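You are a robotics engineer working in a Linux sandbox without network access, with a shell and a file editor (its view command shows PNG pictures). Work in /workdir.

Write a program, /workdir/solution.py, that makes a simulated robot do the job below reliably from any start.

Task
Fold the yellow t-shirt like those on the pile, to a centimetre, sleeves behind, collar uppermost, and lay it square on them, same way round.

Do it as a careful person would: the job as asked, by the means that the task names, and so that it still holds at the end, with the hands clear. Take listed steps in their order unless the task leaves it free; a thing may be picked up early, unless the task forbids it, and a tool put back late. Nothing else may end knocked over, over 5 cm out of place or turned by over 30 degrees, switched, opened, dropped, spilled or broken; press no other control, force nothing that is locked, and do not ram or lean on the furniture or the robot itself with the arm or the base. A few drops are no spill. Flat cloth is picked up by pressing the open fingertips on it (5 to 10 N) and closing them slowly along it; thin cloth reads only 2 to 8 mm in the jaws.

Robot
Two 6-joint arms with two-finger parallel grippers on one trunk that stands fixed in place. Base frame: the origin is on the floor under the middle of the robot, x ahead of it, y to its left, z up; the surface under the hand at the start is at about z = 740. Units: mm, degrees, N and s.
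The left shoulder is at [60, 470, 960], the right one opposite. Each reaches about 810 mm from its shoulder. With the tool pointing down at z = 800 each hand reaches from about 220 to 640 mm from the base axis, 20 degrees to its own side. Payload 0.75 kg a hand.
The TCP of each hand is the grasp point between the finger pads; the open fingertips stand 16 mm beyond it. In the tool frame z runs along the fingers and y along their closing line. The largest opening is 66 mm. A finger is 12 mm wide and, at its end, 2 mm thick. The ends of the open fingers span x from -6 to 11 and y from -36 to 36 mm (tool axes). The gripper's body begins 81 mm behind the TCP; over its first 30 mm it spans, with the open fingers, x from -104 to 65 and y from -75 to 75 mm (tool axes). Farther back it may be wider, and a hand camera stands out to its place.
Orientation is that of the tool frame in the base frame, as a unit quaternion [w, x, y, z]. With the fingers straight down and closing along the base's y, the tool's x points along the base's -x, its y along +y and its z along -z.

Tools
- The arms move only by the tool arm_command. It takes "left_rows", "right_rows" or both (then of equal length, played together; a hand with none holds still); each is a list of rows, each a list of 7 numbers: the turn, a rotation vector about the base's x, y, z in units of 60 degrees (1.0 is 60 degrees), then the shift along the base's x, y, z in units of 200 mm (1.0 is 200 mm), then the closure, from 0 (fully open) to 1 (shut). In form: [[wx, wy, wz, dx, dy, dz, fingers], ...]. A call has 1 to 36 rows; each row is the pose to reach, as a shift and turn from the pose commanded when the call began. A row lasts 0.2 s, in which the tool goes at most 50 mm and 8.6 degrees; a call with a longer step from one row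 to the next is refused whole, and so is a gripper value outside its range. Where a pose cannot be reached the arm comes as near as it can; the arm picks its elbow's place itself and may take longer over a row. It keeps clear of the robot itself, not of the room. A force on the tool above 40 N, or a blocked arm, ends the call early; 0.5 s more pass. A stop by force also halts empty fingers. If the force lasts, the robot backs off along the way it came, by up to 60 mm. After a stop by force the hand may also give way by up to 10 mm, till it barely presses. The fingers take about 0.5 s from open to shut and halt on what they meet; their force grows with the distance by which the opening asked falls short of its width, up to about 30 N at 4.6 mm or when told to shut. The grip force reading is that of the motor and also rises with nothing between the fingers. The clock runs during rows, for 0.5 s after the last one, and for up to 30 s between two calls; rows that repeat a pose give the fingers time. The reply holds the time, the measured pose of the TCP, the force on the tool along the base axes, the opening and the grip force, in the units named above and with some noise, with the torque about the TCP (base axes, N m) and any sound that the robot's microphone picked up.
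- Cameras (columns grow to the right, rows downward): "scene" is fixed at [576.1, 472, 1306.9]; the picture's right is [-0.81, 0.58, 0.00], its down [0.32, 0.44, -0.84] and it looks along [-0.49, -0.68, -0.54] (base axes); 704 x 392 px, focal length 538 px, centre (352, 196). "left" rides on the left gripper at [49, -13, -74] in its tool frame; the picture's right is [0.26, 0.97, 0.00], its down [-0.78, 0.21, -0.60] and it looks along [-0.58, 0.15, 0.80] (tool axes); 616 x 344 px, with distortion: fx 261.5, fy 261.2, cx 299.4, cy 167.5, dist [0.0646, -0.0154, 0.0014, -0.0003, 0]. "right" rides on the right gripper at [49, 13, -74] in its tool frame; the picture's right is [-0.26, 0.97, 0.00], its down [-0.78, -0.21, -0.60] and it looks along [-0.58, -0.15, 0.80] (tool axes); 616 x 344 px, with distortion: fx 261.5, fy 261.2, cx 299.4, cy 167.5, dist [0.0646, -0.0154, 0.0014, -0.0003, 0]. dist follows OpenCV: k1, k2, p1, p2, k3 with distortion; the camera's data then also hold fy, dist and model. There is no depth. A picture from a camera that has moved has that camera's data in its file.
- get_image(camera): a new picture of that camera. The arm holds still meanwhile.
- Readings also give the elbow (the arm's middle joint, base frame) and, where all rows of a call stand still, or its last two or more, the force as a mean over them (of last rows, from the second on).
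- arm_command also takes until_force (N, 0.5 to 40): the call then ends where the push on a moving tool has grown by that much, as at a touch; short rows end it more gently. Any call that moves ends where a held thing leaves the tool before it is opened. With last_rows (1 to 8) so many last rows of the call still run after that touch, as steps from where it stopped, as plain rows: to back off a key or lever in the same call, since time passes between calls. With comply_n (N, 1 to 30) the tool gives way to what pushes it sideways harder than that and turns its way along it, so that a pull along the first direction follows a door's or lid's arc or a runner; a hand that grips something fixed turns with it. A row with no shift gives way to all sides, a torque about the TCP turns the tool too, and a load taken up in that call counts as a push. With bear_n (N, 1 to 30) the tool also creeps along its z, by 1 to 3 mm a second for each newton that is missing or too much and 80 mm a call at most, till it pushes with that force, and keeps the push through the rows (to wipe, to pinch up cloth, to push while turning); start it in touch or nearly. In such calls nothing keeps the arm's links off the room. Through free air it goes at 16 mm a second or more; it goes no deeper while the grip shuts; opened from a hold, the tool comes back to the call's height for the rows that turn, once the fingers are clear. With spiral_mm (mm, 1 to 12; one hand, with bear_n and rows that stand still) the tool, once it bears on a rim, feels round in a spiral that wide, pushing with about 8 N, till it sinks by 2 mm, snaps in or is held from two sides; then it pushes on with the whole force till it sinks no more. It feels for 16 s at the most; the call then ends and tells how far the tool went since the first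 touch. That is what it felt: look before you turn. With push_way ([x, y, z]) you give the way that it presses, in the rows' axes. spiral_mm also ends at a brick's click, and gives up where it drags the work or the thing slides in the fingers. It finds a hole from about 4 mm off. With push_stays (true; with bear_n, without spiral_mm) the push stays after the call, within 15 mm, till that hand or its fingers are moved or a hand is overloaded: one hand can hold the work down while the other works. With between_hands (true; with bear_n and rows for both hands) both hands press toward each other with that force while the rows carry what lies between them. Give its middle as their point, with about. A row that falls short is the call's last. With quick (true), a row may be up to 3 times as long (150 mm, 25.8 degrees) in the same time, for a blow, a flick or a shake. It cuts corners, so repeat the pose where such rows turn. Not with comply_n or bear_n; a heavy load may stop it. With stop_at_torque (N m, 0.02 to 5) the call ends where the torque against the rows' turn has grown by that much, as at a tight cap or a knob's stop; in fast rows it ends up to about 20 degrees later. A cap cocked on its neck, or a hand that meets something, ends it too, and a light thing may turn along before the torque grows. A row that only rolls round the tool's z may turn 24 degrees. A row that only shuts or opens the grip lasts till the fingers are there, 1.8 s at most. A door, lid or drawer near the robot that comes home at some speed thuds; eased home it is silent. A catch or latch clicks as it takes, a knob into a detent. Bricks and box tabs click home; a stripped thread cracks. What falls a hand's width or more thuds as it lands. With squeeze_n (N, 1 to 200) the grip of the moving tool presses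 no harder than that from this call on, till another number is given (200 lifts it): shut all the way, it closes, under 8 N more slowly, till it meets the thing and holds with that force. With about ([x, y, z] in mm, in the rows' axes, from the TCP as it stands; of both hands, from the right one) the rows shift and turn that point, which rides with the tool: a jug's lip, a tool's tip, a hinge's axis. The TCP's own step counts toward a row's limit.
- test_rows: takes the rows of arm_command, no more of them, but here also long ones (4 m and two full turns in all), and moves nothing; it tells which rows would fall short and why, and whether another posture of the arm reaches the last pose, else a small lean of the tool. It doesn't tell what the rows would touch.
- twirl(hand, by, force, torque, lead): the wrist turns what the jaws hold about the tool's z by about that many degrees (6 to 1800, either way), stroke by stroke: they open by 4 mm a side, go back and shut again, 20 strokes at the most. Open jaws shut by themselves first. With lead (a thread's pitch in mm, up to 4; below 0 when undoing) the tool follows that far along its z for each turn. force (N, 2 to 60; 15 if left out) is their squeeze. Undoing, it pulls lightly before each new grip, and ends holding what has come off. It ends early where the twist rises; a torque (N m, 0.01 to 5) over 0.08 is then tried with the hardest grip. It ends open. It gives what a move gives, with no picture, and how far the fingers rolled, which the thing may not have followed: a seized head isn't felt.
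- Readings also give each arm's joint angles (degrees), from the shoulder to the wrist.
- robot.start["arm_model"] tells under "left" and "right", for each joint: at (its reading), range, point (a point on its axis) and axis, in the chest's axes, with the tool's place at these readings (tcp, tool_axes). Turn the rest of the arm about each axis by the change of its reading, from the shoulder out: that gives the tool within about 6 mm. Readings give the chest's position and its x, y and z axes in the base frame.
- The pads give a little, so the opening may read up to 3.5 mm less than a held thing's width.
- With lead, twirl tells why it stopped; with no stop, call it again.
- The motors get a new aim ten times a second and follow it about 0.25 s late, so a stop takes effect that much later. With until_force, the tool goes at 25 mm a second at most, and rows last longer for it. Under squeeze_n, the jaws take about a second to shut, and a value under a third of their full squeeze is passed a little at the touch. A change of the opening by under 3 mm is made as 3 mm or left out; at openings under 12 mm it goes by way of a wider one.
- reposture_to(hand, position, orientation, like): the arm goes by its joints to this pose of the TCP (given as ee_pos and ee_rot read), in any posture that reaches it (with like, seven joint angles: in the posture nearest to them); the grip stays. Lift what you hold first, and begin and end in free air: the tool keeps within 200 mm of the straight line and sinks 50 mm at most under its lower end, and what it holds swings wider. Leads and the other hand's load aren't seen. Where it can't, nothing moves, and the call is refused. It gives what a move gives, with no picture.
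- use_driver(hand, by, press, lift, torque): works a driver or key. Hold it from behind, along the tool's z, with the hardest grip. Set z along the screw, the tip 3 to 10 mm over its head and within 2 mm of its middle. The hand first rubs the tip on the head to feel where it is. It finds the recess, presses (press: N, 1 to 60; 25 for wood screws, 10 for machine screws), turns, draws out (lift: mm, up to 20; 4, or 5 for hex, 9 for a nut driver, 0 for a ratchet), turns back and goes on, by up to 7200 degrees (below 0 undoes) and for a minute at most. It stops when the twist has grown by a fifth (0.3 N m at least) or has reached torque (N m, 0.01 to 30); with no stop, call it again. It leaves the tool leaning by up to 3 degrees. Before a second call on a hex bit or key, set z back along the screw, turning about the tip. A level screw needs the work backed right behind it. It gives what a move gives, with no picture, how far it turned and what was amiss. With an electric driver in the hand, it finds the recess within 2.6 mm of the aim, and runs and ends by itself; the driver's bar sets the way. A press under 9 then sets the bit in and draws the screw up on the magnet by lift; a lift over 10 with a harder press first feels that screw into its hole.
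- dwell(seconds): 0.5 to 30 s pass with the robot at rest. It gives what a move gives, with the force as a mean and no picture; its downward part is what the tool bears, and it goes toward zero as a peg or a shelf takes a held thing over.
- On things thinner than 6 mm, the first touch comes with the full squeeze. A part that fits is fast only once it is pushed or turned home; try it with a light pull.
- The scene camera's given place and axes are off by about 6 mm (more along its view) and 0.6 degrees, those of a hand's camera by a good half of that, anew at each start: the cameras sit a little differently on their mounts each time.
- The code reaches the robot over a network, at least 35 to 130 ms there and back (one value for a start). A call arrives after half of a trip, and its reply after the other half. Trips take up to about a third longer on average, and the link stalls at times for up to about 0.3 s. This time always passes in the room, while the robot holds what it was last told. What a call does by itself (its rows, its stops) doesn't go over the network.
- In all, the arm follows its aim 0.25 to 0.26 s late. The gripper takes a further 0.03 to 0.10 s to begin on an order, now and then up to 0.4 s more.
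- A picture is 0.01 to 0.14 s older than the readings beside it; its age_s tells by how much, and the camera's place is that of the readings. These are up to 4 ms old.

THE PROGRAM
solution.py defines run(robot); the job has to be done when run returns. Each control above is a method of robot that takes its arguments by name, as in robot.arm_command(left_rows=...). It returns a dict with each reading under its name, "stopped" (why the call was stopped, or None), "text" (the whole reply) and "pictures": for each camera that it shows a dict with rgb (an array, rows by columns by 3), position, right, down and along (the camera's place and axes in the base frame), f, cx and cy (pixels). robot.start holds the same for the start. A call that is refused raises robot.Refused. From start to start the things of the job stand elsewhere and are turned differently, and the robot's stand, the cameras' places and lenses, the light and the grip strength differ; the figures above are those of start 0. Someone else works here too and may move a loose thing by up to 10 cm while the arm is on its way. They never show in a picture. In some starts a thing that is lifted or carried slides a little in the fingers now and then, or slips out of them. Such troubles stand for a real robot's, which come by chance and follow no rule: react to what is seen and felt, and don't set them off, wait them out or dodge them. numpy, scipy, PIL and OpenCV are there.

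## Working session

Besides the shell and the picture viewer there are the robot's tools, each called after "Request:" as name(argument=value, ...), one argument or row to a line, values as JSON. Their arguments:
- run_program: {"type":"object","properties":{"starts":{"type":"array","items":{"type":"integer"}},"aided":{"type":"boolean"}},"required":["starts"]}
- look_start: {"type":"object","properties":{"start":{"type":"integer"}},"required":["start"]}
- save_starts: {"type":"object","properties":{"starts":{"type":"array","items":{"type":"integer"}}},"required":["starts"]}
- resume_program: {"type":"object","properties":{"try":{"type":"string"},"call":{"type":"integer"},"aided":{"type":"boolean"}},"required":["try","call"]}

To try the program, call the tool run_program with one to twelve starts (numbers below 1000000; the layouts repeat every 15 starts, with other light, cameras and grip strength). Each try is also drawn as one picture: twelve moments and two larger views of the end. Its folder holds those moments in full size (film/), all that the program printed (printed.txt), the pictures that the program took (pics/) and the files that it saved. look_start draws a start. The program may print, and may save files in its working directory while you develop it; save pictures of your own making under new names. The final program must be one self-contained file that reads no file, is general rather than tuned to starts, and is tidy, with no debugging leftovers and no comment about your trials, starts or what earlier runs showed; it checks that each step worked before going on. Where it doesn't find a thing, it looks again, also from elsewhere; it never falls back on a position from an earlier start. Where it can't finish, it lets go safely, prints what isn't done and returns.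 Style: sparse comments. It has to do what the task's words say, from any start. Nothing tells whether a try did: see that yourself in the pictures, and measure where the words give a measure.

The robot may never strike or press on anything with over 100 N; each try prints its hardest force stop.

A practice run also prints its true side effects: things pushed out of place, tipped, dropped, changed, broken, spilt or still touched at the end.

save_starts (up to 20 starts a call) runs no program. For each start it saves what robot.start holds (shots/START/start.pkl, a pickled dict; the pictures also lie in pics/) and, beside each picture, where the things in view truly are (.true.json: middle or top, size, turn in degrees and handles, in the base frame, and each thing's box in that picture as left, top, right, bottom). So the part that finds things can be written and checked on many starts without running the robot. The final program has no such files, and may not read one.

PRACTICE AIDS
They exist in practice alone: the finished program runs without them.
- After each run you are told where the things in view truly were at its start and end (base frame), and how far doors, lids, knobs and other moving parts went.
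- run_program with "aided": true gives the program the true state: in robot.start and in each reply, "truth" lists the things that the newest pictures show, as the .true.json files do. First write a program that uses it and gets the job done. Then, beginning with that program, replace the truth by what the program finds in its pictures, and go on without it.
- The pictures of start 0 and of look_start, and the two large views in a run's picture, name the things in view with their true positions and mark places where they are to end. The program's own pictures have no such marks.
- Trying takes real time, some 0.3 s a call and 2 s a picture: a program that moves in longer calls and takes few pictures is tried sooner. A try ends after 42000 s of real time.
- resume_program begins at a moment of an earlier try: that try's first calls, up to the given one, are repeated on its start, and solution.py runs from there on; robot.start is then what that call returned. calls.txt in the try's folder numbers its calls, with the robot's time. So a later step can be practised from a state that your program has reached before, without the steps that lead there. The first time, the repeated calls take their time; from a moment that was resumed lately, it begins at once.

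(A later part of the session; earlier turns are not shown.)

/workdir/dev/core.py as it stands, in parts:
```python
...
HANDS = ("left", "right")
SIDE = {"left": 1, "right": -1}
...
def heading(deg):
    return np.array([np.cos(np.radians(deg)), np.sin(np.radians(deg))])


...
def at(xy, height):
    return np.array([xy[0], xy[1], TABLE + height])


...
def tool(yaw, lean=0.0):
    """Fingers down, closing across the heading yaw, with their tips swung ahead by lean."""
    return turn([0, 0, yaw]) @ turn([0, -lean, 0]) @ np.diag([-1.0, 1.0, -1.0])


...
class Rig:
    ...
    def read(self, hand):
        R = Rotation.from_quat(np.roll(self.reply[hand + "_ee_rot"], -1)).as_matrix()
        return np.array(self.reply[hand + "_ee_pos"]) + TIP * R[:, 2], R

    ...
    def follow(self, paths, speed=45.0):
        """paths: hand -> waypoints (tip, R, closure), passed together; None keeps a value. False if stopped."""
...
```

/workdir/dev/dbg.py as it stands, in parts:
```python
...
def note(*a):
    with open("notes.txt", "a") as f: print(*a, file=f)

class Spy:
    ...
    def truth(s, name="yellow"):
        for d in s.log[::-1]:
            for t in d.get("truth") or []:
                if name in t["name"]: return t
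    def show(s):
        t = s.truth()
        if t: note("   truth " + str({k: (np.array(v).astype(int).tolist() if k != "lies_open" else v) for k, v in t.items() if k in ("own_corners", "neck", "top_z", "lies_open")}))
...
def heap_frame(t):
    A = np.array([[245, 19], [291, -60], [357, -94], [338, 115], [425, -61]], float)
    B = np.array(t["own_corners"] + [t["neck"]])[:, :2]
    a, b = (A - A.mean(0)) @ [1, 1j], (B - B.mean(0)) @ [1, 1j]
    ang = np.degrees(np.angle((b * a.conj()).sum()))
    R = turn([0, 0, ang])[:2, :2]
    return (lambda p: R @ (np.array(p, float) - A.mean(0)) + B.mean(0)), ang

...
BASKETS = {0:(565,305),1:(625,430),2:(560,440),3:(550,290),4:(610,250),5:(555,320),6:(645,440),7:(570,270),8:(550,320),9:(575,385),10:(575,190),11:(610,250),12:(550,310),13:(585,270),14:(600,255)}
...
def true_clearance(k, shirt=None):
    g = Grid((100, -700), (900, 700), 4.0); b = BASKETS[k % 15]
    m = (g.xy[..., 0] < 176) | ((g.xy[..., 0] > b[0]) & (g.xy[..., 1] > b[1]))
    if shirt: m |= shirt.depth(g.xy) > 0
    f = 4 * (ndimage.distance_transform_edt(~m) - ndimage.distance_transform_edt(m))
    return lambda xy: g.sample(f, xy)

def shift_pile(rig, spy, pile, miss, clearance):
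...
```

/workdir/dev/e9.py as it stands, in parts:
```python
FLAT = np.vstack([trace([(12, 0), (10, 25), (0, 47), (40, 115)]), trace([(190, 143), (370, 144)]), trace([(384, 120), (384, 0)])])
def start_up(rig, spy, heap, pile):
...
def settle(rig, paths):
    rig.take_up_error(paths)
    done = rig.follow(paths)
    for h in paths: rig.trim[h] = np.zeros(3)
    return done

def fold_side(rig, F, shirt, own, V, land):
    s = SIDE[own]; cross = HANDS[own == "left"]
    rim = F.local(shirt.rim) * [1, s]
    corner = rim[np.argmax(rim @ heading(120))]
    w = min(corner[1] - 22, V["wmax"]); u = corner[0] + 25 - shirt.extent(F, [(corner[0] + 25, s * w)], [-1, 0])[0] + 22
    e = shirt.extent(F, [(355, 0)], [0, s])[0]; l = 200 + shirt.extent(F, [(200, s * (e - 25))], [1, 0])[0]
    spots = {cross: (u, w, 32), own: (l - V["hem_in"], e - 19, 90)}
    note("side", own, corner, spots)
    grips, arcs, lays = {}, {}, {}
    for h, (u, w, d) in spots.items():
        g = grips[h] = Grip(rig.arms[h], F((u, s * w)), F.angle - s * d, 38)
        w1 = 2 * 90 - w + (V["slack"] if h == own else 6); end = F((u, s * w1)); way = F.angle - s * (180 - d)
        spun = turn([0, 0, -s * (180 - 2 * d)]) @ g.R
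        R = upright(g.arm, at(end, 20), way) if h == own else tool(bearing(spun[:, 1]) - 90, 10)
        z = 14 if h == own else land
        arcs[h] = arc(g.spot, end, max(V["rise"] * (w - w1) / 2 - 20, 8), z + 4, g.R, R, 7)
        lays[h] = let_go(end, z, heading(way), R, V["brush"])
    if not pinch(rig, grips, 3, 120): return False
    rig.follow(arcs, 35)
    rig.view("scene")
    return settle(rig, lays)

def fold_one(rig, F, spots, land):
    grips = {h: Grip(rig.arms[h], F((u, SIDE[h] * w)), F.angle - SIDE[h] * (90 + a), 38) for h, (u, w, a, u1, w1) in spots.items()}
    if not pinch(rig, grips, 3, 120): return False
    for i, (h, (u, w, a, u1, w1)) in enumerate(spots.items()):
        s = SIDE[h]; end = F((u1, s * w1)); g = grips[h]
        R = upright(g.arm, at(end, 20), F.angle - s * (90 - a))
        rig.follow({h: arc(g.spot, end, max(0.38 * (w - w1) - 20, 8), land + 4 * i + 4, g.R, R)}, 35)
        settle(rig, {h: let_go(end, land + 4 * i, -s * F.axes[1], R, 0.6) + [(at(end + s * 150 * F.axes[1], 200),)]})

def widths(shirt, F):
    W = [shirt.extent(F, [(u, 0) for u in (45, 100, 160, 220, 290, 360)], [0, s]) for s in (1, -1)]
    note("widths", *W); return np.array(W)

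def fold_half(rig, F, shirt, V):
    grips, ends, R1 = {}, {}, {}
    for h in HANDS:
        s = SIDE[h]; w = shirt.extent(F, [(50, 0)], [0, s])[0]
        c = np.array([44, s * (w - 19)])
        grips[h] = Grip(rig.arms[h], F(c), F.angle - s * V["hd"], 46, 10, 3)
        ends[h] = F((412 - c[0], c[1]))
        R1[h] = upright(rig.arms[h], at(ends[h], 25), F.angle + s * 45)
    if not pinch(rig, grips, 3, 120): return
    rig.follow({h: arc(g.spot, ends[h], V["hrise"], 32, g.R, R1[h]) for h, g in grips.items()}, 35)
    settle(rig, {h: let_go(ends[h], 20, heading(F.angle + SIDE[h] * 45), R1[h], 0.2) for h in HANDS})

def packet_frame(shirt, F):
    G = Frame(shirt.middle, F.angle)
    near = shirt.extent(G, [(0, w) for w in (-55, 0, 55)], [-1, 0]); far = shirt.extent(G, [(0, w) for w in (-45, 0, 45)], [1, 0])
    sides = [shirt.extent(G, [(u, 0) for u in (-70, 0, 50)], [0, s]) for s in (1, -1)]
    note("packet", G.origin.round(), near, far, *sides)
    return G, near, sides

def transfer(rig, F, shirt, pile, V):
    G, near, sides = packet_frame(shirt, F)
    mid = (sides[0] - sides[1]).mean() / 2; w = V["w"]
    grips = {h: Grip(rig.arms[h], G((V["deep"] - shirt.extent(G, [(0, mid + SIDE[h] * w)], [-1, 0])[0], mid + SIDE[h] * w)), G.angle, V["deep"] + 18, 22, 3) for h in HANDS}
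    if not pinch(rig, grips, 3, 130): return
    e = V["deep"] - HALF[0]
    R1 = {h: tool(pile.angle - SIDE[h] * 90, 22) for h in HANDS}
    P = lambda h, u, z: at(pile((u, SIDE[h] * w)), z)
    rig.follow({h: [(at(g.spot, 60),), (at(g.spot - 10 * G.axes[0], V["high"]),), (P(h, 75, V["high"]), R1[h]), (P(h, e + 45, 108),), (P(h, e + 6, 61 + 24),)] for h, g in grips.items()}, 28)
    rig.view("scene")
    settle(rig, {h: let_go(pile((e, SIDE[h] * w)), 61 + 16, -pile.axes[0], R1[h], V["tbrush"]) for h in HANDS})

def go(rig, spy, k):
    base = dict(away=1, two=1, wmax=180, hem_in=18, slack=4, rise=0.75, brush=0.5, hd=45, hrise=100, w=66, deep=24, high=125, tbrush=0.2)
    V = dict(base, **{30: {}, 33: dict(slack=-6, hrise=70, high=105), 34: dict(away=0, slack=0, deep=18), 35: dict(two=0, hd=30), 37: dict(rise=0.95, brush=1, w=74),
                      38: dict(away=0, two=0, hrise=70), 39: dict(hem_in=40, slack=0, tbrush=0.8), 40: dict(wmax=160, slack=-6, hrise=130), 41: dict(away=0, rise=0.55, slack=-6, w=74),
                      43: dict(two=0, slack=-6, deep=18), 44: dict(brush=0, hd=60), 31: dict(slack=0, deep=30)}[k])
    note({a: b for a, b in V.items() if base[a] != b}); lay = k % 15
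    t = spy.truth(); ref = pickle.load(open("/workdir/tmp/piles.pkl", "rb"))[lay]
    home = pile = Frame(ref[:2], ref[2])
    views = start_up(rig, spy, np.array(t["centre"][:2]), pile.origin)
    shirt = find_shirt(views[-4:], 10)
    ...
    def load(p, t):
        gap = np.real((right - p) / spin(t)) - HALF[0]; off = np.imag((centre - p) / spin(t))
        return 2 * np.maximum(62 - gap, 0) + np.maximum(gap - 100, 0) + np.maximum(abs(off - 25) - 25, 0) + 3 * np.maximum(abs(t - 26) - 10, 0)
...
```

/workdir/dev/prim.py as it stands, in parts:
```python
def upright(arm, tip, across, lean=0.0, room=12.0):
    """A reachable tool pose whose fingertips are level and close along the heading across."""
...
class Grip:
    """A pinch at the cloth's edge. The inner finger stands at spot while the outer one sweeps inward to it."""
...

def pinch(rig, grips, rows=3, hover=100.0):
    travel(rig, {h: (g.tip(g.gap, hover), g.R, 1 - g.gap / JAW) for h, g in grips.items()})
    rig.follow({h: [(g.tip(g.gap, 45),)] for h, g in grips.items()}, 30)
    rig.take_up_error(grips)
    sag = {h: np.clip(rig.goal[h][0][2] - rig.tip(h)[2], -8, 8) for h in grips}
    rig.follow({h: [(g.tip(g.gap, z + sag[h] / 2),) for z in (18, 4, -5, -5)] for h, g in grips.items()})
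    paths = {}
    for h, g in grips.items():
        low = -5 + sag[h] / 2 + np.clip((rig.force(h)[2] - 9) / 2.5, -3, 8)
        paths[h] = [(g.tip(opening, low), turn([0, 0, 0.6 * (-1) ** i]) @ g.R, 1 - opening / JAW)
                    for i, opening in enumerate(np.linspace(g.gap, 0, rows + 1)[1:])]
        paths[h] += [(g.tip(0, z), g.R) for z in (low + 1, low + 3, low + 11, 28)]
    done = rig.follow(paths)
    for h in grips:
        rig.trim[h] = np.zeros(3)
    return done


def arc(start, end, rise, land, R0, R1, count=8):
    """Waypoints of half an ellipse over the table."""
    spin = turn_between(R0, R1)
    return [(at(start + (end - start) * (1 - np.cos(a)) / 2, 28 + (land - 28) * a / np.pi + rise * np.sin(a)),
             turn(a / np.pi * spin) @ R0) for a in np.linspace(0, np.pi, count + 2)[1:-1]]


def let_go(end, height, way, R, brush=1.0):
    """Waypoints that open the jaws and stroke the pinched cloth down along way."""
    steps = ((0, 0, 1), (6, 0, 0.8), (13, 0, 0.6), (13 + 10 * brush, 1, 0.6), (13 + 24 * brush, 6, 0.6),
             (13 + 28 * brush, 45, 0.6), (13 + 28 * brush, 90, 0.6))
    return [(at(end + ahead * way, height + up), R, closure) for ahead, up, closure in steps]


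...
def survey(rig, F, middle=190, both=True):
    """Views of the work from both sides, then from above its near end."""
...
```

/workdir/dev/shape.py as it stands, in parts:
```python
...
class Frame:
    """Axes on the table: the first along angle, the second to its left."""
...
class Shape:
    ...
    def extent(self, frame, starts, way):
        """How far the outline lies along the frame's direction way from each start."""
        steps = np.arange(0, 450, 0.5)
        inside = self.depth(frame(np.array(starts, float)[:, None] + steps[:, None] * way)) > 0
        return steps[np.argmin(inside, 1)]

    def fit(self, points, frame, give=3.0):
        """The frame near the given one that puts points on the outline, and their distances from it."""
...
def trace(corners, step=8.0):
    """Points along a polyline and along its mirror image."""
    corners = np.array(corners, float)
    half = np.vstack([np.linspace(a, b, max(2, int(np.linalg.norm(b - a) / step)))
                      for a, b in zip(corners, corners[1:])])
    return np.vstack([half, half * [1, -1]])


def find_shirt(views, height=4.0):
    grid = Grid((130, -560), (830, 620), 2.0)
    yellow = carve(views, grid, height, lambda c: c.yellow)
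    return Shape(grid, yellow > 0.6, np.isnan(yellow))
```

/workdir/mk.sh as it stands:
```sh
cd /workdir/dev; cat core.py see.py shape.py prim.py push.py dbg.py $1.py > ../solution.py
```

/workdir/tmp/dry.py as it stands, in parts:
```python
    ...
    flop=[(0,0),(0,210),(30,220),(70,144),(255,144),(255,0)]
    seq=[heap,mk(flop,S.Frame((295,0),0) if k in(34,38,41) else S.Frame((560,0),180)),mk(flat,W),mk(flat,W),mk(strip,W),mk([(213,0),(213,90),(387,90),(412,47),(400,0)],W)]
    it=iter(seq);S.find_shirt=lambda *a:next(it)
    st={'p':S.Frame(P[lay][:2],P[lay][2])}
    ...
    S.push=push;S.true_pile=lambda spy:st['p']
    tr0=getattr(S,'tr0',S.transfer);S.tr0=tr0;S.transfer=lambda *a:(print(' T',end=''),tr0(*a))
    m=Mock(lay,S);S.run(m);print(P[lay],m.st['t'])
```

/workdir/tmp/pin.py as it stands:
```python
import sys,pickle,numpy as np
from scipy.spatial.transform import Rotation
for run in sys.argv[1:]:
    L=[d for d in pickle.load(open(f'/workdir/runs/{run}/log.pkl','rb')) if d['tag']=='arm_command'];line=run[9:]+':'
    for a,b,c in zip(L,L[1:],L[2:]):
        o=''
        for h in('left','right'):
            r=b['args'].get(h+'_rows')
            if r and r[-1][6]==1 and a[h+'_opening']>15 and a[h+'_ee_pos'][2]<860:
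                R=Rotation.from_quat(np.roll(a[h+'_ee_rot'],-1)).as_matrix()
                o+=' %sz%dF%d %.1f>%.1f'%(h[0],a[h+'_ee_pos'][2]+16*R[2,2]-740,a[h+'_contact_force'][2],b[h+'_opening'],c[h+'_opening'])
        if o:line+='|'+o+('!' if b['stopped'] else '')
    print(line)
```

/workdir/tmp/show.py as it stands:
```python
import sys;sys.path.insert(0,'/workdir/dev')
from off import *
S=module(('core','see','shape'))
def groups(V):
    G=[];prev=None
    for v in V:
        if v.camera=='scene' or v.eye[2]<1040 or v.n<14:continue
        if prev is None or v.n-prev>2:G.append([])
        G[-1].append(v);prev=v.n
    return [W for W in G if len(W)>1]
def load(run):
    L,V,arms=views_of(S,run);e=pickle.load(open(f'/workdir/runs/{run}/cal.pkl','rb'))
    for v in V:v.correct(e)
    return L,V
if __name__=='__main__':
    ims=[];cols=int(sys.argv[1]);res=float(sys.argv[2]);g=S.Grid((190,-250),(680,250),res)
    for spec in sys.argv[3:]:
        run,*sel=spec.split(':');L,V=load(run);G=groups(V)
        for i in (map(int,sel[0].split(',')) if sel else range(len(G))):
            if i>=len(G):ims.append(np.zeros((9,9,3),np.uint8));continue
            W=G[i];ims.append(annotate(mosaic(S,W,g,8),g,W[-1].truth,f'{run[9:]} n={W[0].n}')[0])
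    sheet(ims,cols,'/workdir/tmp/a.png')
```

View /workdir/tmp/a.png

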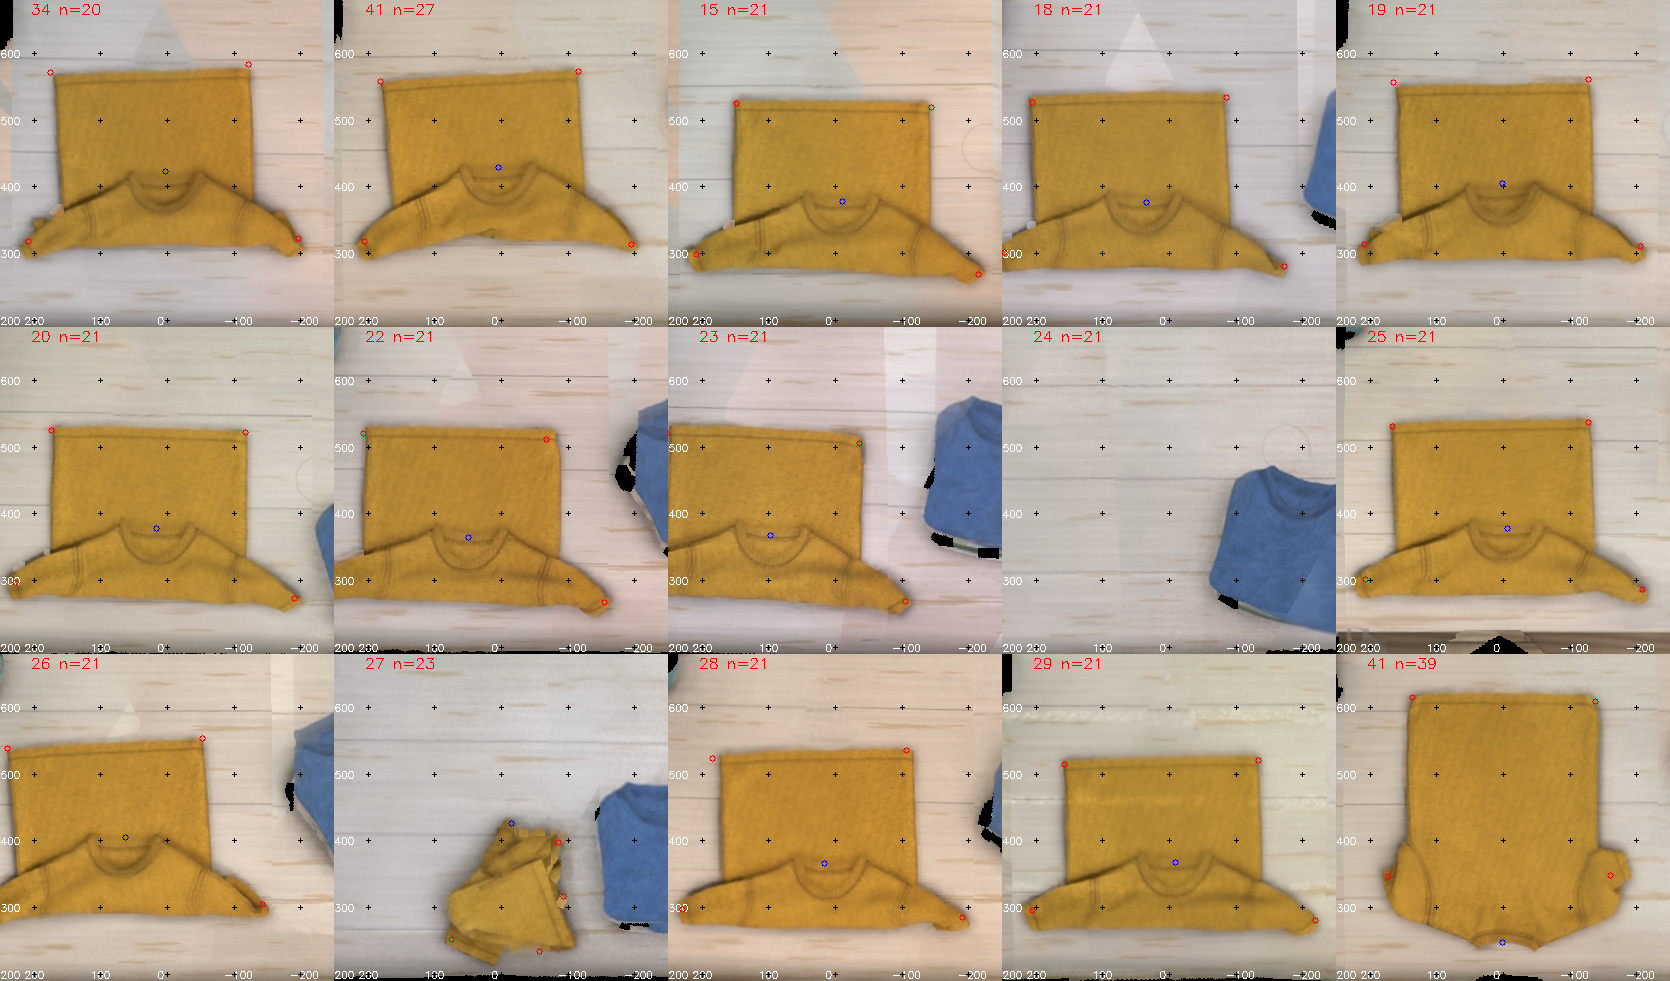

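```bash
cd /workdir; python3 - <<'E'
p=open('dev/prim.py').read()
p=p.replace("def pinch(rig, grips, rows=3, hover=100.0):","def pinch(rig, grips, rows=3, hover=100.0, ease=0.0):")
p=p.replace("low = -5 + sag[h] / 2 + np.clip","low = ease - 5 + sag[h] / 2 + np.clip")
open('dev/prim.py','w').write(p)
e=open('dev/e9.py').read()
head=e[:e.index("def fold_side")]
one=e[e.index("def fold_one"):e.index("def fold_half")]
pk=e[e.index("def packet_frame"):e.index("def transfer")]
new='''
def fold_half(rig, F, shirt, V):
    grips, ends, R1 = {}, {}, {}
    for h in HANDS:
        s = SIDE[h]; w = shirt.extent(F, [(60, 0)], [0, s])[0] - V["hdeep"]
        u = 100 - shirt.extent(F, [(100, s * w)], [-1, 0])[0] + V["hu"]
        w = shirt.extent(F, [(u, 0)], [0, s])[0] - V["hdeep"]
        c = np.array([u, s * w]); note("half", c)
        grips[h] = Grip(rig.arms[h], F(c), F.angle - s * V["hd"], V["hdeep"] + 22, 10, 3)
        ends[h] = F((408 - u, s * (w + 3)))
        R1[h] = upright(rig.arms[h], at(ends[h], 25), F.angle + s * (180 - V["hd"]) * (V["hd"] < 80) + s * 90 * (V["hd"] >= 80)) if V["hd"] > 50 else upright(rig.arms[h], at(ends[h], 25), F.angle + s * 45)
    if not pinch(rig, grips, 3, 120): return
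    rig.follow({h: arc(g.spot, ends[h], V["hrise"], 32, g.R, R1[h]) for h, g in grips.items()}, 35)
    settle(rig, {h: let_go(ends[h], 22, heading(F.angle + SIDE[h] * (45 if V["hd"] < 50 else 90)), R1[h], 0.2) for h in HANDS})

def unflop(rig, E, shirt, V):
    L = shirt.extent(E, [(-100, w) for w in (-60, 0, 60)], [-1, 0]).mean() + 100
    mode = V["un"]; grips, ends = {}, {}
    for h in HANDS:
        s = SIDE[h]; w = {"edge": V["uw"], "sleeve": 162, "inner": 88}[mode]
        edge = 360 - 2 * L - (w - 47) * 0.57
        if mode == "sleeve": edge = -L + 15 + shirt.extent(E, [(-L + 15, s * w)], [1, 0])[0]
        if mode == "inner":
            g = Grip(rig.arms[h], E((edge - 22, s * w)), E.angle - s * 70, 40, 10, 0); g.tip = (lambda g: lambda o, z: at(g.spot, z + 1))(g); u = edge - 22
        else:
            u = edge - 20; g = Grip(rig.arms[h], E((u, s * w)), E.angle + 180 + s * 15, 32, 10, V["udip"])
        grips[h] = g; ends[h] = E((-2 * L - u - 25 - V["pull"], s * (w + 3)))
        note("unflop", L, edge)
    if not pinch(rig, grips, 3, 120, V["ease"]): return
    R1 = {h: g.R for h, g in grips.items()}
    rig.follow({h: arc(g.spot, ends[h], V["urise"], 22, g.R, R1[h]) for h, g in grips.items()}, 35)
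    settle(rig, {h: let_go(ends[h], 12, -E.axes[0], R1[h], 0.3) for h in HANDS})

def go(rig, spy, k):
    base = dict(un="edge", uw=105, udip=1, ease=0, pull=15, urise=45, hemfirst=0, su=118, sa=20, du=0, fold=88, hd=45, hu=24, hdeep=22, hrise=90, hemw=80, hemu=35)
    V = dict(base, **{45: dict(hemfirst=1, hd=90), 48: dict(ease=4, du=-18, hd=70), 49: dict(uw=80, udip=-4, su=135, du=-10), 50: dict(un="sleeve", hemfirst=1, hd=70, hemu=70),
                      52: dict(un="sleeve", pull=30, urise=70, du=-18, hd=90), 53: dict(un="inner", hemfirst=1, hemw=72), 54: dict(un="inner", ease=3, su=135, du=-25, hd=90, hu=18),
                      55: dict(udip=-4, ease=2, hemfirst=1, hd=90, hemu=100), 56: dict(uw=125, du=-10, hd=70, hu=18), 57: dict(un="sleeve", pull=20, hemfirst=1, hemu=20, hu=30),
                      58: dict(uw=80, ease=2, su=145, sa=35, hd=90, hdeep=16), 59: dict(ease=6, hemfirst=1, hemw=72, hemu=70, hd=70)}[k])
    note({a: b for a, b in V.items() if base[a] != b}); lay = k % 15
    t = spy.truth(); ref = pickle.load(open("/workdir/tmp/piles.pkl", "rb"))[lay]
    home = pile = Frame(ref[:2], ref[2])
    views = start_up(rig, spy, np.array(t["centre"][:2]), pile.origin)
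    shirt = find_shirt(views[-4:], 10)
    yw = min(0, BASKETS[lay][1] - 215)
    top = lambda p, t: np.imag(p) + 90 * abs(np.cos(np.radians(t))) + 100 * abs(np.sin(np.radians(t)))
    aside = lambda p, t: np.maximum(top(p, t) + 240 - yw, 0) + 0.4 * np.maximum(np.real(p) - max(home.origin[0], 440) - 15, 0)
    pile = shift_pile(rig, spy, pile, aside, true_clearance(k, shirt))
    yc = max(yw, top(complex(*pile.origin), pile.angle) + 240)
    Hf, ang = heap_frame(spy.truth())
    grips = {"left": Grip(rig.arms["left"], Hf((316, 97)), ang + 20, 40, 10), "right": Grip(rig.arms["right"], Hf((372, -84)), ang, 62, 12)}
    for g in grips.values(): g.tip = (lambda g: lambda o, z: at(g.spot, z + 1))(g)
    pinch(rig, grips, 4, 140)
    m = (grips["left"].spot + grips["right"].spot) / 2
    Q = {"left": tool(-90, 25), "right": tool(90, 25)}
    xs = (560, 680, 650, 420, 365)
    ok = rig.follow({h: [(at(m + [0, SIDE[h] * 120], 150), Q[h]), (at((xs[0], yc + SIDE[h] * 175), 330),), (at((xs[1], yc + SIDE[h] * 188), 315),), (None,), (at((xs[2], yc + SIDE[h] * 188), 268),),
                         (at((xs[3], yc + SIDE[h] * 190), 60),), (at((xs[4], yc + SIDE[h] * 190), 20),), (None, None, 0.6), (at((xs[4], yc + SIDE[h] * 205), 24), None, 0.4), (at((xs[4], yc + SIDE[h] * 215), 110),)] for h in HANDS})
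    shirt = find_shirt(survey(rig, Frame((270, yc), 0), 220)); spy.show()
    if not ok: print("S1 lost"); return
    E = Frame(shirt.middle, 0)
    hem = shirt.extent(E, [(0, w) for w in (-110, -55, 0, 55, 110)], [1, 0])
    E, gaps = shirt.fit(np.vstack([trace([(-130, 144), (-15, 144)]), trace([(0, 130), (0, 0)])]), Frame(E((np.median(hem), 0)), 0))
    note("flopped", E.origin, E.angle, np.abs(gaps).mean())
    if np.abs(gaps).mean() > 8: print("not open"); return
    unflop(rig, E, shirt, V)
    W = Frame(E((-395, 0)), E.angle)
    shirt = find_shirt(survey(rig, W)); spy.show()
    F, gaps = shirt.fit(FLAT, W); note("flat", F.origin, F.angle, np.abs(gaps).mean())
    if np.abs(gaps).mean() > 8: print("not flat"); return
    if V["hemfirst"]:
        spots = {}
        for h in HANDS:
            l = 200 + shirt.extent(F, [(200, SIDE[h] * 110)], [1, 0])[0] - V["hemu"]; e = shirt.extent(F, [(l, 0)], [0, SIDE[h]])[0]
            spots[h] = (l, e - 19, 0, l, 2 * V["hemw"] - (e - 19))
        fold_one(rig, F, spots, 14)
        flat = shirt; shirt = find_shirt(survey(rig, F), 6); spy.show(); widths(shirt, F)
    spots = {}
    for h in HANDS:
        e = shirt.extent(F, [(V["su"], 0)], [0, SIDE[h]])[0]; note("sleeve", e)
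        spots[h] = (V["su"], e - 22, V["sa"], V["su"] + V["du"], 2 * V["fold"] + 22 - e)
    fold_one(rig, F, spots, 18)
    shirt = find_shirt(survey(rig, F), 6); spy.show(); W2 = widths(shirt, F)
    spots = {}
    for i, h in enumerate(HANDS):
        e = shirt.extent(F, [(345, 0)], [0, SIDE[h]])[0]; l = 200 + shirt.extent(F, [(200, SIDE[h] * 75)], [1, 0])[0]
        if e > 120: spots[h] = (l - 35, e - 19, 0, l - 28, 50)
    if spots:
        fold_one(rig, F, spots, 14)
        shirt = find_shirt(survey(rig, F), 6); spy.show(); W2 = widths(shirt, F)
    if W2.max() > 125: print("no strip"); return
    fold_half(rig, F, shirt, V)
    shirt = find_shirt(survey(rig, Frame(F((200, 0)), F.angle), 100), 14); spy.show()
    G, near, sides = packet_frame(shirt, F)
'''
open('dev/e10.py','w').write(head+one+pk+new)
d=open('tmp/dry.py').read()
d=d.replace("S.Frame((295,0),0) if k in(34,38,41) else S.Frame((560,0),180)","S.Frame((380,0),0)").replace("tr0=getattr(S,'tr0',S.transfer);S.tr0=tr0;S.transfer=lambda *a:(print(' T',end=''),tr0(*a))","")
d=d.replace("it=iter(seq)","seq=seq if k in(45,50,53,55,57,59) else seq[:3]+seq[4:];it=iter(seq)")
open('tmp/dry.py','w').write(d)
E
sh mk.sh e10; python3 tmp/dry.py 45 48 49 50 52 53 54 55 56 57 58 59 2>&1 | grep -v "real time" | head -70
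```

```text
== 45
(333, -369, -3) 112.10000000000002
== 48
(420, -316, -16) 107.90000000000002
== 49
(380, -417, 6) 89.9
== 50
(326, -330, 13) 129.9
== 52
(444, -279, 27) 106.70000000000002
== 53
(436, -234, -9) 134.3
== 54
(341, -170, -16) 136.5
== 55
(504, -377, 2) 113.30000000000004
== 56
(472, -287, 31) 106.50000000000001
== 57
(366, -243, 3) 133.20000000000002
== 58
(457, -324, -31) 109.5
== 59
(353, -411, 0) 112.50000000000003
```

Request:
run_program(
  starts=[45,48,49,50,52,53,54,55,56,57,58,59],
  aided=true,
)

```text
start 45: the program ran to its end; ended at 63 s after 36 calls; force stops 0; side effects: none; picture: runs/016_start45/film.png
truly, at the start (base frame, mm): small yellow t-shirt middle [336.0, 7.0, 763.0], its own corners (two of the hem, then the upper outer ends) [[245.0, 19.0, 742.0], [291.0, -60.0, 755.0], [357.0, -94.0, 751.0], [338.0, 114.0, 741.0]], the middle of its top edge [425.0, -61.0, 754.0], 24% lying open; folded small t-shirt middle [333.0, -369.0, 791.0], turned -93.0 degrees; folded small t-shirt middle [334.0, -365.0, 770.0], turned -92.0 degrees; shallow washing basket middle [670.0, 445.0, 767.0], turned -84.0 degrees; folded small t-shirt middle [328.0, -370.0, 750.0], turned -94.0 degrees
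truly, at the end (base frame, mm): small yellow t-shirt middle [313.0, 11.0, 749.0], its own corners (two of the hem, then the upper outer ends) [[419.0, 168.0, 743.0], [418.0, -130.0, 743.0], [292.0, -211.0, 752.0], [291.0, 212.0, 754.0]], the middle of its top edge [204.0, -2.0, 742.0], 60% lying open; folded small t-shirt middle [333.0, -369.0, 791.0], turned -93.0 degrees; folded small t-shirt middle [334.0, -365.0, 770.0], turned -92.0 degrees; folded small t-shirt middle [328.0, -370.0, 750.0], turned -94.0 degrees
not flat
real time 705

start 48: the program ran to its end; ended at 91 s after 43 calls; force stops 0; side effects: tee pile was pushed out of place; picture: runs/016_start48/film.png
truly, at the start (base frame, mm): small yellow t-shirt middle [419.0, 7.0, 763.0], its own corners (two of the hem, then the upper outer ends) [[330.0, 26.0, 742.0], [369.0, -57.0, 755.0], [433.0, -96.0, 751.0], [430.0, 114.0, 741.0]], the middle of its top edge [503.0, -68.0, 754.0], 24% lying open; folded small t-shirt middle [420.0, -316.0, 791.0], turned -106.0 degrees; folded small t-shirt middle [419.0, -312.0, 770.0], turned -105.0 degrees; folded small t-shirt middle [412.0, -317.0, 750.0], turned -107.0 degrees
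truly, at the end (base frame, mm): small yellow t-shirt middle [311.0, 5.0, 752.0], its own corners (two of the hem, then the upper outer ends) [[377.0, 161.0, 742.0], [381.0, -124.0, 752.0], [290.0, -216.0, 748.0], [319.0, 203.0, 757.0]], the middle of its top edge [249.0, -12.0, 742.0], 38% lying open; folded small t-shirt middle [405.0, -370.0, 791.0], turned -105.0 degrees; folded small t-shirt middle [405.0, -366.0, 770.0], turned -104.0 degrees; folded small t-shirt middle [399.0, -366.0, 750.0], turned -107.0 degrees
not flat
real time 864

start 49: the program ran to its end; ended at 68 s after 36 calls; force stops 0; side effects: none; picture: runs/016_start49/film.png
truly, at the start (base frame, mm): small yellow t-shirt middle [433.0, -40.0, 763.0], its own corners (two of the hem, then the upper outer ends) [[350.0, -76.0, 742.0], [430.0, -120.0, 755.0], [505.0, -115.0, 751.0], [379.0, 53.0, 741.0]], the middle of its top edge [545.0, -51.0, 754.0], 24% lying open; folded small t-shirt middle [380.0, -417.0, 791.0], turned -84.0 degrees; folded small t-shirt middle [381.0, -408.0, 770.0], turned -83.0 degrees; folded small t-shirt middle [376.0, -415.0, 750.0], turned -86.0 degrees
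truly, at the end (base frame, mm): small yellow t-shirt middle [437.0, -5.0, 746.0], its own corners (two of the hem, then the upper outer ends) [[626.0, 148.0, 742.0], [622.0, -145.0, 742.0], [341.0, -215.0, 749.0], [417.0, 183.0, 745.0]], the middle of its top edge [340.0, -38.0, 753.0], 82% lying open; folded small t-shirt middle [380.0, -417.0, 791.0], turned -84.0 degrees; folded small t-shirt middle [381.0, -408.0, 770.0], turned -83.0 degrees; folded small t-shirt middle [376.0, -415.0, 750.0], turned -86.0 degrees
not flat
real time 797

start 50: the program ran to its end; ended at 86 s after 43 calls; force stops 0; side effects: none; picture: runs/016_start50/film.png
truly, at the start (base frame, mm): small yellow t-shirt middle [381.0, -5.0, 763.0], its own corners (two of the hem, then the upper outer ends) [[290.0, -11.0, 742.0], [351.0, -79.0, 755.0], [423.0, -100.0, 751.0], [361.0, 101.0, 741.0]], the middle of its top edge [482.0, -53.0, 754.0], 24% lying open; folded small t-shirt middle [326.0, -330.0, 791.0], turned -77.0 degrees; folded small t-shirt middle [325.0, -321.0, 770.0], turned -76.0 degrees; folded small t-shirt middle [321.0, -329.0, 750.0], turned -79.0 degrees; shallow washing basket middle [670.0, 445.0, 767.0], turned -84.0 degrees
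truly, at the end (base frame, mm): small yellow t-shirt middle [412.0, 4.0, 746.0], its own corners (two of the hem, then the upper outer ends) [[593.0, 156.0, 742.0], [596.0, -137.0, 743.0], [303.0, -207.0, 748.0], [338.0, 214.0, 759.0]], the middle of its top edge [378.0, -16.0, 746.0], 80% lying open; folded small t-shirt middle [328.0, -354.0, 791.0], turned -82.0 degrees; folded small t-shirt middle [329.0, -346.0, 770.0], turned -81.0 degrees; folded small t-shirt middle [325.0, -347.0, 750.0], turned -83.0 degrees
not flat
real time 766

start 52: the program ran to its end; ended at 85 s after 43 calls; force stops 0; side effects: tee pile was pushed out of place; picture: runs/016_start52/film.png
truly, at the start (base frame, mm): small yellow t-shirt middle [352.0, -69.0, 763.0], its own corners (two of the hem, then the upper outer ends) [[262.0, -82.0, 742.0], [328.0, -146.0, 755.0], [401.0, -161.0, 751.0], [324.0, 35.0, 741.0]], the middle of its top edge [457.0, -110.0, 754.0], 24% lying open; folded small t-shirt middle [444.0, -279.0, 791.0], turned -63.0 degrees; folded small t-shirt middle [441.0, -275.0, 770.0], turned -62.0 degrees; folded small t-shirt middle [439.0, -281.0, 750.0], turned -64.0 degrees
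truly, at the end (base frame, mm): small yellow t-shirt middle [385.0, -3.0, 746.0], its own corners (two of the hem, then the upper outer ends) [[578.0, 142.0, 742.0], [569.0, -146.0, 742.0], [268.0, -207.0, 754.0], [308.0, 207.0, 751.0]], the middle of its top edge [341.0, -18.0, 746.0], 81% lying open; folded small t-shirt middle [453.0, -345.0, 791.0], turned -93.0 degrees; folded small t-shirt middle [454.0, -342.0, 770.0], turned -92.0 degrees; folded small t-shirt middle [452.0, -340.0, 750.0], turned -92.0 degrees
not flat
real time 802

start 53: the program ran to its end; ended at 93 s after 47 calls; force stops 0; side effects: tee pile was pushed out of place; picture: runs/016_start53/film.png
truly, at the start (base frame, mm): small yellow t-shirt middle [403.0, -7.0, 763.0], its own corners (two of the hem, then the upper outer ends) [[312.0, -12.0, 742.0], [371.0, -82.0, 755.0], [443.0, -103.0, 751.0], [384.0, 98.0, 741.0]], the middle of its top edge [503.0, -58.0, 754.0], 24% lying open; folded small t-shirt middle [436.0, -234.0, 791.0], turned -99.0 degrees; folded small t-shirt middle [437.0, -229.0, 770.0], turned -97.0 degrees; folded small t-shirt middle [430.0, -235.0, 750.0], turned -100.0 degrees
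truly, at the end (base frame, mm): small yellow t-shirt middle [306.0, 22.0, 748.0], its own corners (two of the hem, then the upper outer ends) [[402.0, 215.0, 744.0], [499.0, -47.0, 760.0], [315.0, -182.0, 768.0], [276.0, 179.0, 744.0]], the middle of its top edge [285.0, 1.0, 750.0], 66% lying open; folded small t-shirt middle [416.0, -351.0, 791.0], turned -93.0 degrees; folded small t-shirt middle [418.0, -347.0, 770.0], turned -92.0 degrees; folded small t-shirt middle [412.0, -348.0, 750.0], turned -95.0 degrees
not flat
real time 877

start 54: the program ran to its end; ended at 120 s after 60 calls; force stops 0; side effects: tee pile was pushed out of place; picture: runs/016_start54/film.png
truly, at the start (base frame, mm): small yellow t-shirt middle [350.0, 28.0, 763.0], its own corners (two of the hem, then the upper outer ends) [[259.0, 19.0, 742.0], [322.0, -47.0, 755.0], [395.0, -65.0, 751.0], [327.0, 133.0, 741.0]], the middle of its top edge [453.0, -17.0, 754.0], 24% lying open; folded small t-shirt middle [341.0, -170.0, 791.0], turned -106.0 degrees; folded small t-shirt middle [341.0, -166.0, 770.0], turned -105.0 degrees; folded small t-shirt middle [334.0, -170.0, 750.0], turned -107.0 degrees
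truly, at the end (base frame, mm): small yellow t-shirt middle [434.0, 16.0, 753.0], its own corners (two of the hem, then the upper outer ends) [[529.0, 164.0, 749.0], [500.0, 26.0, 744.0], [380.0, -207.0, 742.0], [397.0, 203.0, 741.0]], the middle of its top edge [500.0, -6.0, 756.0], 41% lying open; folded small t-shirt middle [314.0, -372.0, 791.0], turned -73.0 degrees; folded small t-shirt middle [315.0, -367.0, 770.0], turned -73.0 degrees; folded small t-shirt middle [318.0, -367.0, 750.0], turned -77.0 degrees
not open
real time 811

start 55: the program ran to its end; ended at 64 s after 36 calls; force stops 0; side effects: none; picture: runs/016_start55/film.png
truly, at the start (base frame, mm): small yellow t-shirt middle [425.0, -96.0, 763.0], its own corners (two of the hem, then the upper outer ends) [[334.0, -102.0, 742.0], [394.0, -171.0, 755.0], [466.0, -192.0, 751.0], [406.0, 9.0, 741.0]], the middle of its top edge [525.0, -146.0, 754.0], 24% lying open; folded small t-shirt middle [504.0, -377.0, 791.0], turned -88.0 degrees; folded small t-shirt middle [505.0, -371.0, 770.0], turned -87.0 degrees; folded small t-shirt middle [500.0, -379.0, 750.0], turned -90.0 degrees
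truly, at the end (base frame, mm): small yellow t-shirt middle [458.0, -17.0, 747.0], its own corners (two of the hem, then the upper outer ends) [[617.0, 143.0, 742.0], [627.0, -134.0, 744.0], [384.0, -236.0, 741.0], [384.0, 176.0, 742.0]], the middle of its top edge [479.0, -30.0, 746.0], 67% lying open; folded small t-shirt middle [504.0, -377.0, 791.0], turned -88.0 degrees; folded small t-shirt middle [505.0, -371.0, 770.0], turned -87.0 degrees; folded small t-shirt middle [500.0, -379.0, 750.0], turned -90.0 degrees
not flat
real time 615

start 56: the program ran to its end; ended at 85 s after 43 calls; force stops 0; side effects: tee pile was pushed out of place; picture: runs/016_start56/film.png
truly, at the start (base frame, mm): small yellow t-shirt middle [390.0, 34.0, 763.0], its own corners (two of the hem, then the upper outer ends) [[299.0, 42.0, 742.0], [348.0, -35.0, 755.0], [416.0, -67.0, 751.0], [387.0, 141.0, 741.0]], the middle of its top edge [482.0, -31.0, 754.0], 24% lying open; folded small t-shirt middle [472.0, -287.0, 791.0], turned -59.0 degrees; folded small t-shirt middle [468.0, -286.0, 770.0], turned -58.0 degrees; folded small t-shirt middle [467.0, -293.0, 750.0], turned -61.0 degrees
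truly, at the end (base frame, mm): small yellow t-shirt middle [409.0, 9.0, 745.0], its own corners (two of the hem, then the upper outer ends) [[593.0, 172.0, 742.0], [611.0, -121.0, 743.0], [332.0, -208.0, 755.0], [297.0, 211.0, 749.0]], the middle of its top edge [326.0, -13.0, 749.0], 88% lying open; folded small t-shirt middle [494.0, -375.0, 791.0], turned -74.0 degrees; folded small t-shirt middle [493.0, -367.0, 770.0], turned -73.0 degrees; folded small t-shirt middle [491.0, -367.0, 750.0], turned -75.0 degrees
not flat
real time 786

start 57: the program ran to its end; ended at 65 s after 35 calls; force stops 2, the hardest at 46 N; side effects: tee pile was pushed out of place; picture: runs/016_start57/film.png
truly, at the start (base frame, mm): small yellow t-shirt middle [314.0, -13.0, 763.0], its own corners (two of the hem, then the upper outer ends) [[234.0, -56.0, 742.0], [318.0, -94.0, 755.0], [392.0, -82.0, 751.0], [252.0, 75.0, 741.0]], the middle of its top edge [426.0, -15.0, 754.0], 24% lying open; folded small t-shirt middle [366.0, -243.0, 791.0], turned -87.0 degrees; folded small t-shirt middle [367.0, -236.0, 770.0], turned -86.0 degrees; folded small t-shirt middle [362.0, -244.0, 750.0], turned -89.0 degrees
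truly, at the end (base frame, mm): small yellow t-shirt middle [314.0, -13.0, 763.0], its own corners (two of the hem, then the upper outer ends) [[234.0, -56.0, 742.0], [318.0, -93.0, 756.0], [396.0, -90.0, 765.0], [252.0, 75.0, 741.0]], the middle of its top edge [426.0, -15.0, 754.0], 24% lying open; folded small t-shirt middle [372.0, -345.0, 791.0], turned -88.0 degrees; folded small t-shirt middle [373.0, -338.0, 770.0], turned -87.0 degrees; folded small t-shirt middle [368.0, -342.0, 750.0], turned -89.0 degrees
  [25] STOPPED stopped in row 1 (right hand): the force on the tool passed its limit at 46 N (the readings are from after the
  [27] STOPPED stopped in row 2 (right hand): the force on the tool passed its limit at 46 N (the readings are from after the
not open
real time 373

start 58: the program ran to its end; ended at 90 s after 43 calls; force stops 0; side effects: tee pile was pushed out of place; picture: runs/016_start58/film.png
truly, at the start (base frame, mm): small yellow t-shirt middle [367.0, -86.0, 763.0], its own corners (two of the hem, then the upper outer ends) [[276.0, -89.0, 742.0], [334.0, -160.0, 755.0], [406.0, -183.0, 751.0], [352.0, 20.0, 741.0]], the middle of its top edge [467.0, -139.0, 754.0], 24% lying open; folded small t-shirt middle [457.0, -324.0, 791.0], turned -121.0 degrees; folded small t-shirt middle [455.0, -320.0, 770.0], turned -120.0 degrees; folded small t-shirt middle [446.0, -320.0, 750.0], turned -123.0 degrees
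truly, at the end (base frame, mm): small yellow t-shirt middle [320.0, -20.0, 748.0], its own corners (two of the hem, then the upper outer ends) [[518.0, 15.0, 744.0], [375.0, -184.0, 742.0], [285.0, -213.0, 756.0], [279.0, 199.0, 751.0]], the middle of its top edge [270.0, -21.0, 760.0], 66% lying open; folded small t-shirt middle [433.0, -378.0, 791.0], turned -106.0 degrees; folded small t-shirt middle [433.0, -375.0, 770.0], turned -105.0 degrees; folded small t-shirt middle [426.0, -374.0, 750.0], turned -109.0 degrees
not flat
real time 890

start 59: the program ran to its end; ended at 66 s after 36 calls; force stops 0; side effects: none; picture: runs/016_start59/film.png
truly, at the start (base frame, mm): small yellow t-shirt middle [343.0, -44.0, 763.0], its own corners (two of the hem, then the upper outer ends) [[254.0, -27.0, 742.0], [295.0, -109.0, 755.0], [359.0, -147.0, 751.0], [352.0, 63.0, 741.0]], the middle of its top edge [428.0, -118.0, 754.0], 24% lying open; folded small t-shirt middle [353.0, -411.0, 791.0], turned -90.0 degrees; folded small t-shirt middle [354.0, -406.0, 770.0], turned -89.0 degrees; folded small t-shirt middle [349.0, -412.0, 750.0], turned -92.0 degrees
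truly, at the end (base frame, mm): small yellow t-shirt middle [347.0, -17.0, 747.0], its own corners (two of the hem, then the upper outer ends) [[552.0, 24.0, 745.0], [398.0, -176.0, 742.0], [313.0, -225.0, 750.0], [299.0, 201.0, 749.0]], the middle of its top edge [213.0, -13.0, 742.0], 75% lying open; folded small t-shirt middle [353.0, -411.0, 791.0], turned -90.0 degrees; folded small t-shirt middle [354.0, -406.0, 770.0], turned -89.0 degrees; folded small t-shirt middle [349.0, -412.0, 750.0], turned -92.0 degrees
not flat
real time 777
```

```bash
cd /workdir; python3 tmp/show.py 6 1.8 016_start{45,48,49,50,52,53,54,55,56,58,59}; python3 tmp/pin.py 016_start{45,48,49,50,52,53,54,55,56,57,58,59}; grep -n "" runs/016_start57/notes.txt | sed -n 14,26p | cut -c1-200
```

```text
45:| lz0F15 4.2>39.3 rz0F22 1.6>39.6| lz2F11 3.5>3.5 rz3F19 3.6>3.6
48:| lz4F8 4.1>40.0 rz-1F11 1.9>40.0| lz4F9 1.9>1.9 rz0F12 2.2>2.2
49:| lz2F9 3.7>39.3 rz2F11 2.3>39.2| lz4F12 0.0>0.0 rz8F15 2.8>2.8
50:| lz2F8 4.6>39.1 rz0F16 1.9>39.9| lz3F9 2.3>2.3 rz1F13 2.3>2.3
52:| lz3F11 4.8>39.3 rz4F15 2.5>39.3| lz4F12 2.5>2.5 rz4F17 2.7>2.7
53:| lz1F11 4.0>39.6 rz0F8 2.2>39.2| lz5F13 5.2>5.2 rz6F12 4.0>4.2
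54:| lz5F14 4.4>39.2 rz6F12 2.2>40.0
55:| lz6F9 4.0>39.9 rz2F16 2.2>39.1| lz7F10 0.0>0.0 rz5F15 0.0>0.0
56:| lz3F11 3.8>39.6 rz3F7 1.9>40.1| lz3F9 2.6>2.6 rz6F11 4.1>4.1
57:| lz11F0 30.0>18.7 rz1F2 49.1>22.7| lz9F2 18.7>39.3 rz1F20 22.7>39.9!
58:| lz2F5 3.7>39.4 rz3F20 3.7>39.7| lz2F11 2.2>2.2 rz6F17 3.7>3.7
59:| lz1F11 4.0>39.8 rz0F13 1.8>39.6| lz3F12 2.0>2.0 rz3F10 2.9>2.9
14:   pile [(372, -345, 791, 2), (373, -338, 770, 3), (368, -342, 750, 1)]
15:[21] t=44.2 r=8 rows=12 | l [241  55 884] e[ -86 -326 -158] F[-3  6  0] o39.9 | r [394 -68 877] e[  81  291 -212] F[-6 -5  0] o63.0
16:[22] t=45.6 r=5 rows=4 | l [247  51 794] e[  1   1 -89] F[0 0 2] o39.9 | r [395 -67 787] e[ -2  -4 -91] F[2 1 2] o63.0
17:[23] t=46.5 r=18 rows=4 | l [247  52 752] e[  0   2 -36] F[ 0 -1  2] o39.9 | r [393 -65 743] e[ -3  -2 -39] F[0 0 3] o63.0
18:   !! left hand out of reach, approached as far as the arm can: row 2 (row 2: the arm would meet the robot's body; short by 4.0 mm and 0.0 degrees)
19:[24] t=47.3 r=22 rows=2 | l [247  53 752] e[ 0  0 -1] F[ 0 -1  3] o39.9 | r [398 -62 741] e[ 5  4 -2] F[-10 -12  22] o65.1
20:   !! left hand out of reach, approached as far as the arm can: row 1 (row 1: the arm would meet the robot's body; short by 18.0 mm and 1.0 degrees)
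21:[25] t=48.3 r=24 rows=1 | l [247  53 752] e[0 1 0] F[0 1 0] o39.9 | r [398 -62 741] e[0 0 0] F[-1 -2  2] o65.9
22:   STOPPED stopped in row 1 (right hand): the force on the tool passed its limit at 46 N (the readings are from after the stop); the commanded pose is now the measured one
23:   !! left hand out of reach, approached as far as the arm can: row 1 (row 1: the arm would meet the robot's body; short by 16.0 mm and 1.0 degrees)
24:[26] t=49.1 r=20 rows=8 | l [247  53 750] e[ 0  0 -2] F[-1  5  2] o30.0 | r [399 -61 742] e[1 1 0] F[-3 -4 20] o49.1
25:   !! left hand out of reach, approached as far as the arm can: row 1 (row 1: the arm would meet the robot's body; short by 14.0 mm and 1.0 degrees)
26:[27] t=50.1 r=29 rows=7 | l [247  53 749] e[ 0 -1  0] F[-2  4  0] o18.7 | r [394 -64 741] e[-5 -3 -1] F[ 0 -1  0] o22.7
```

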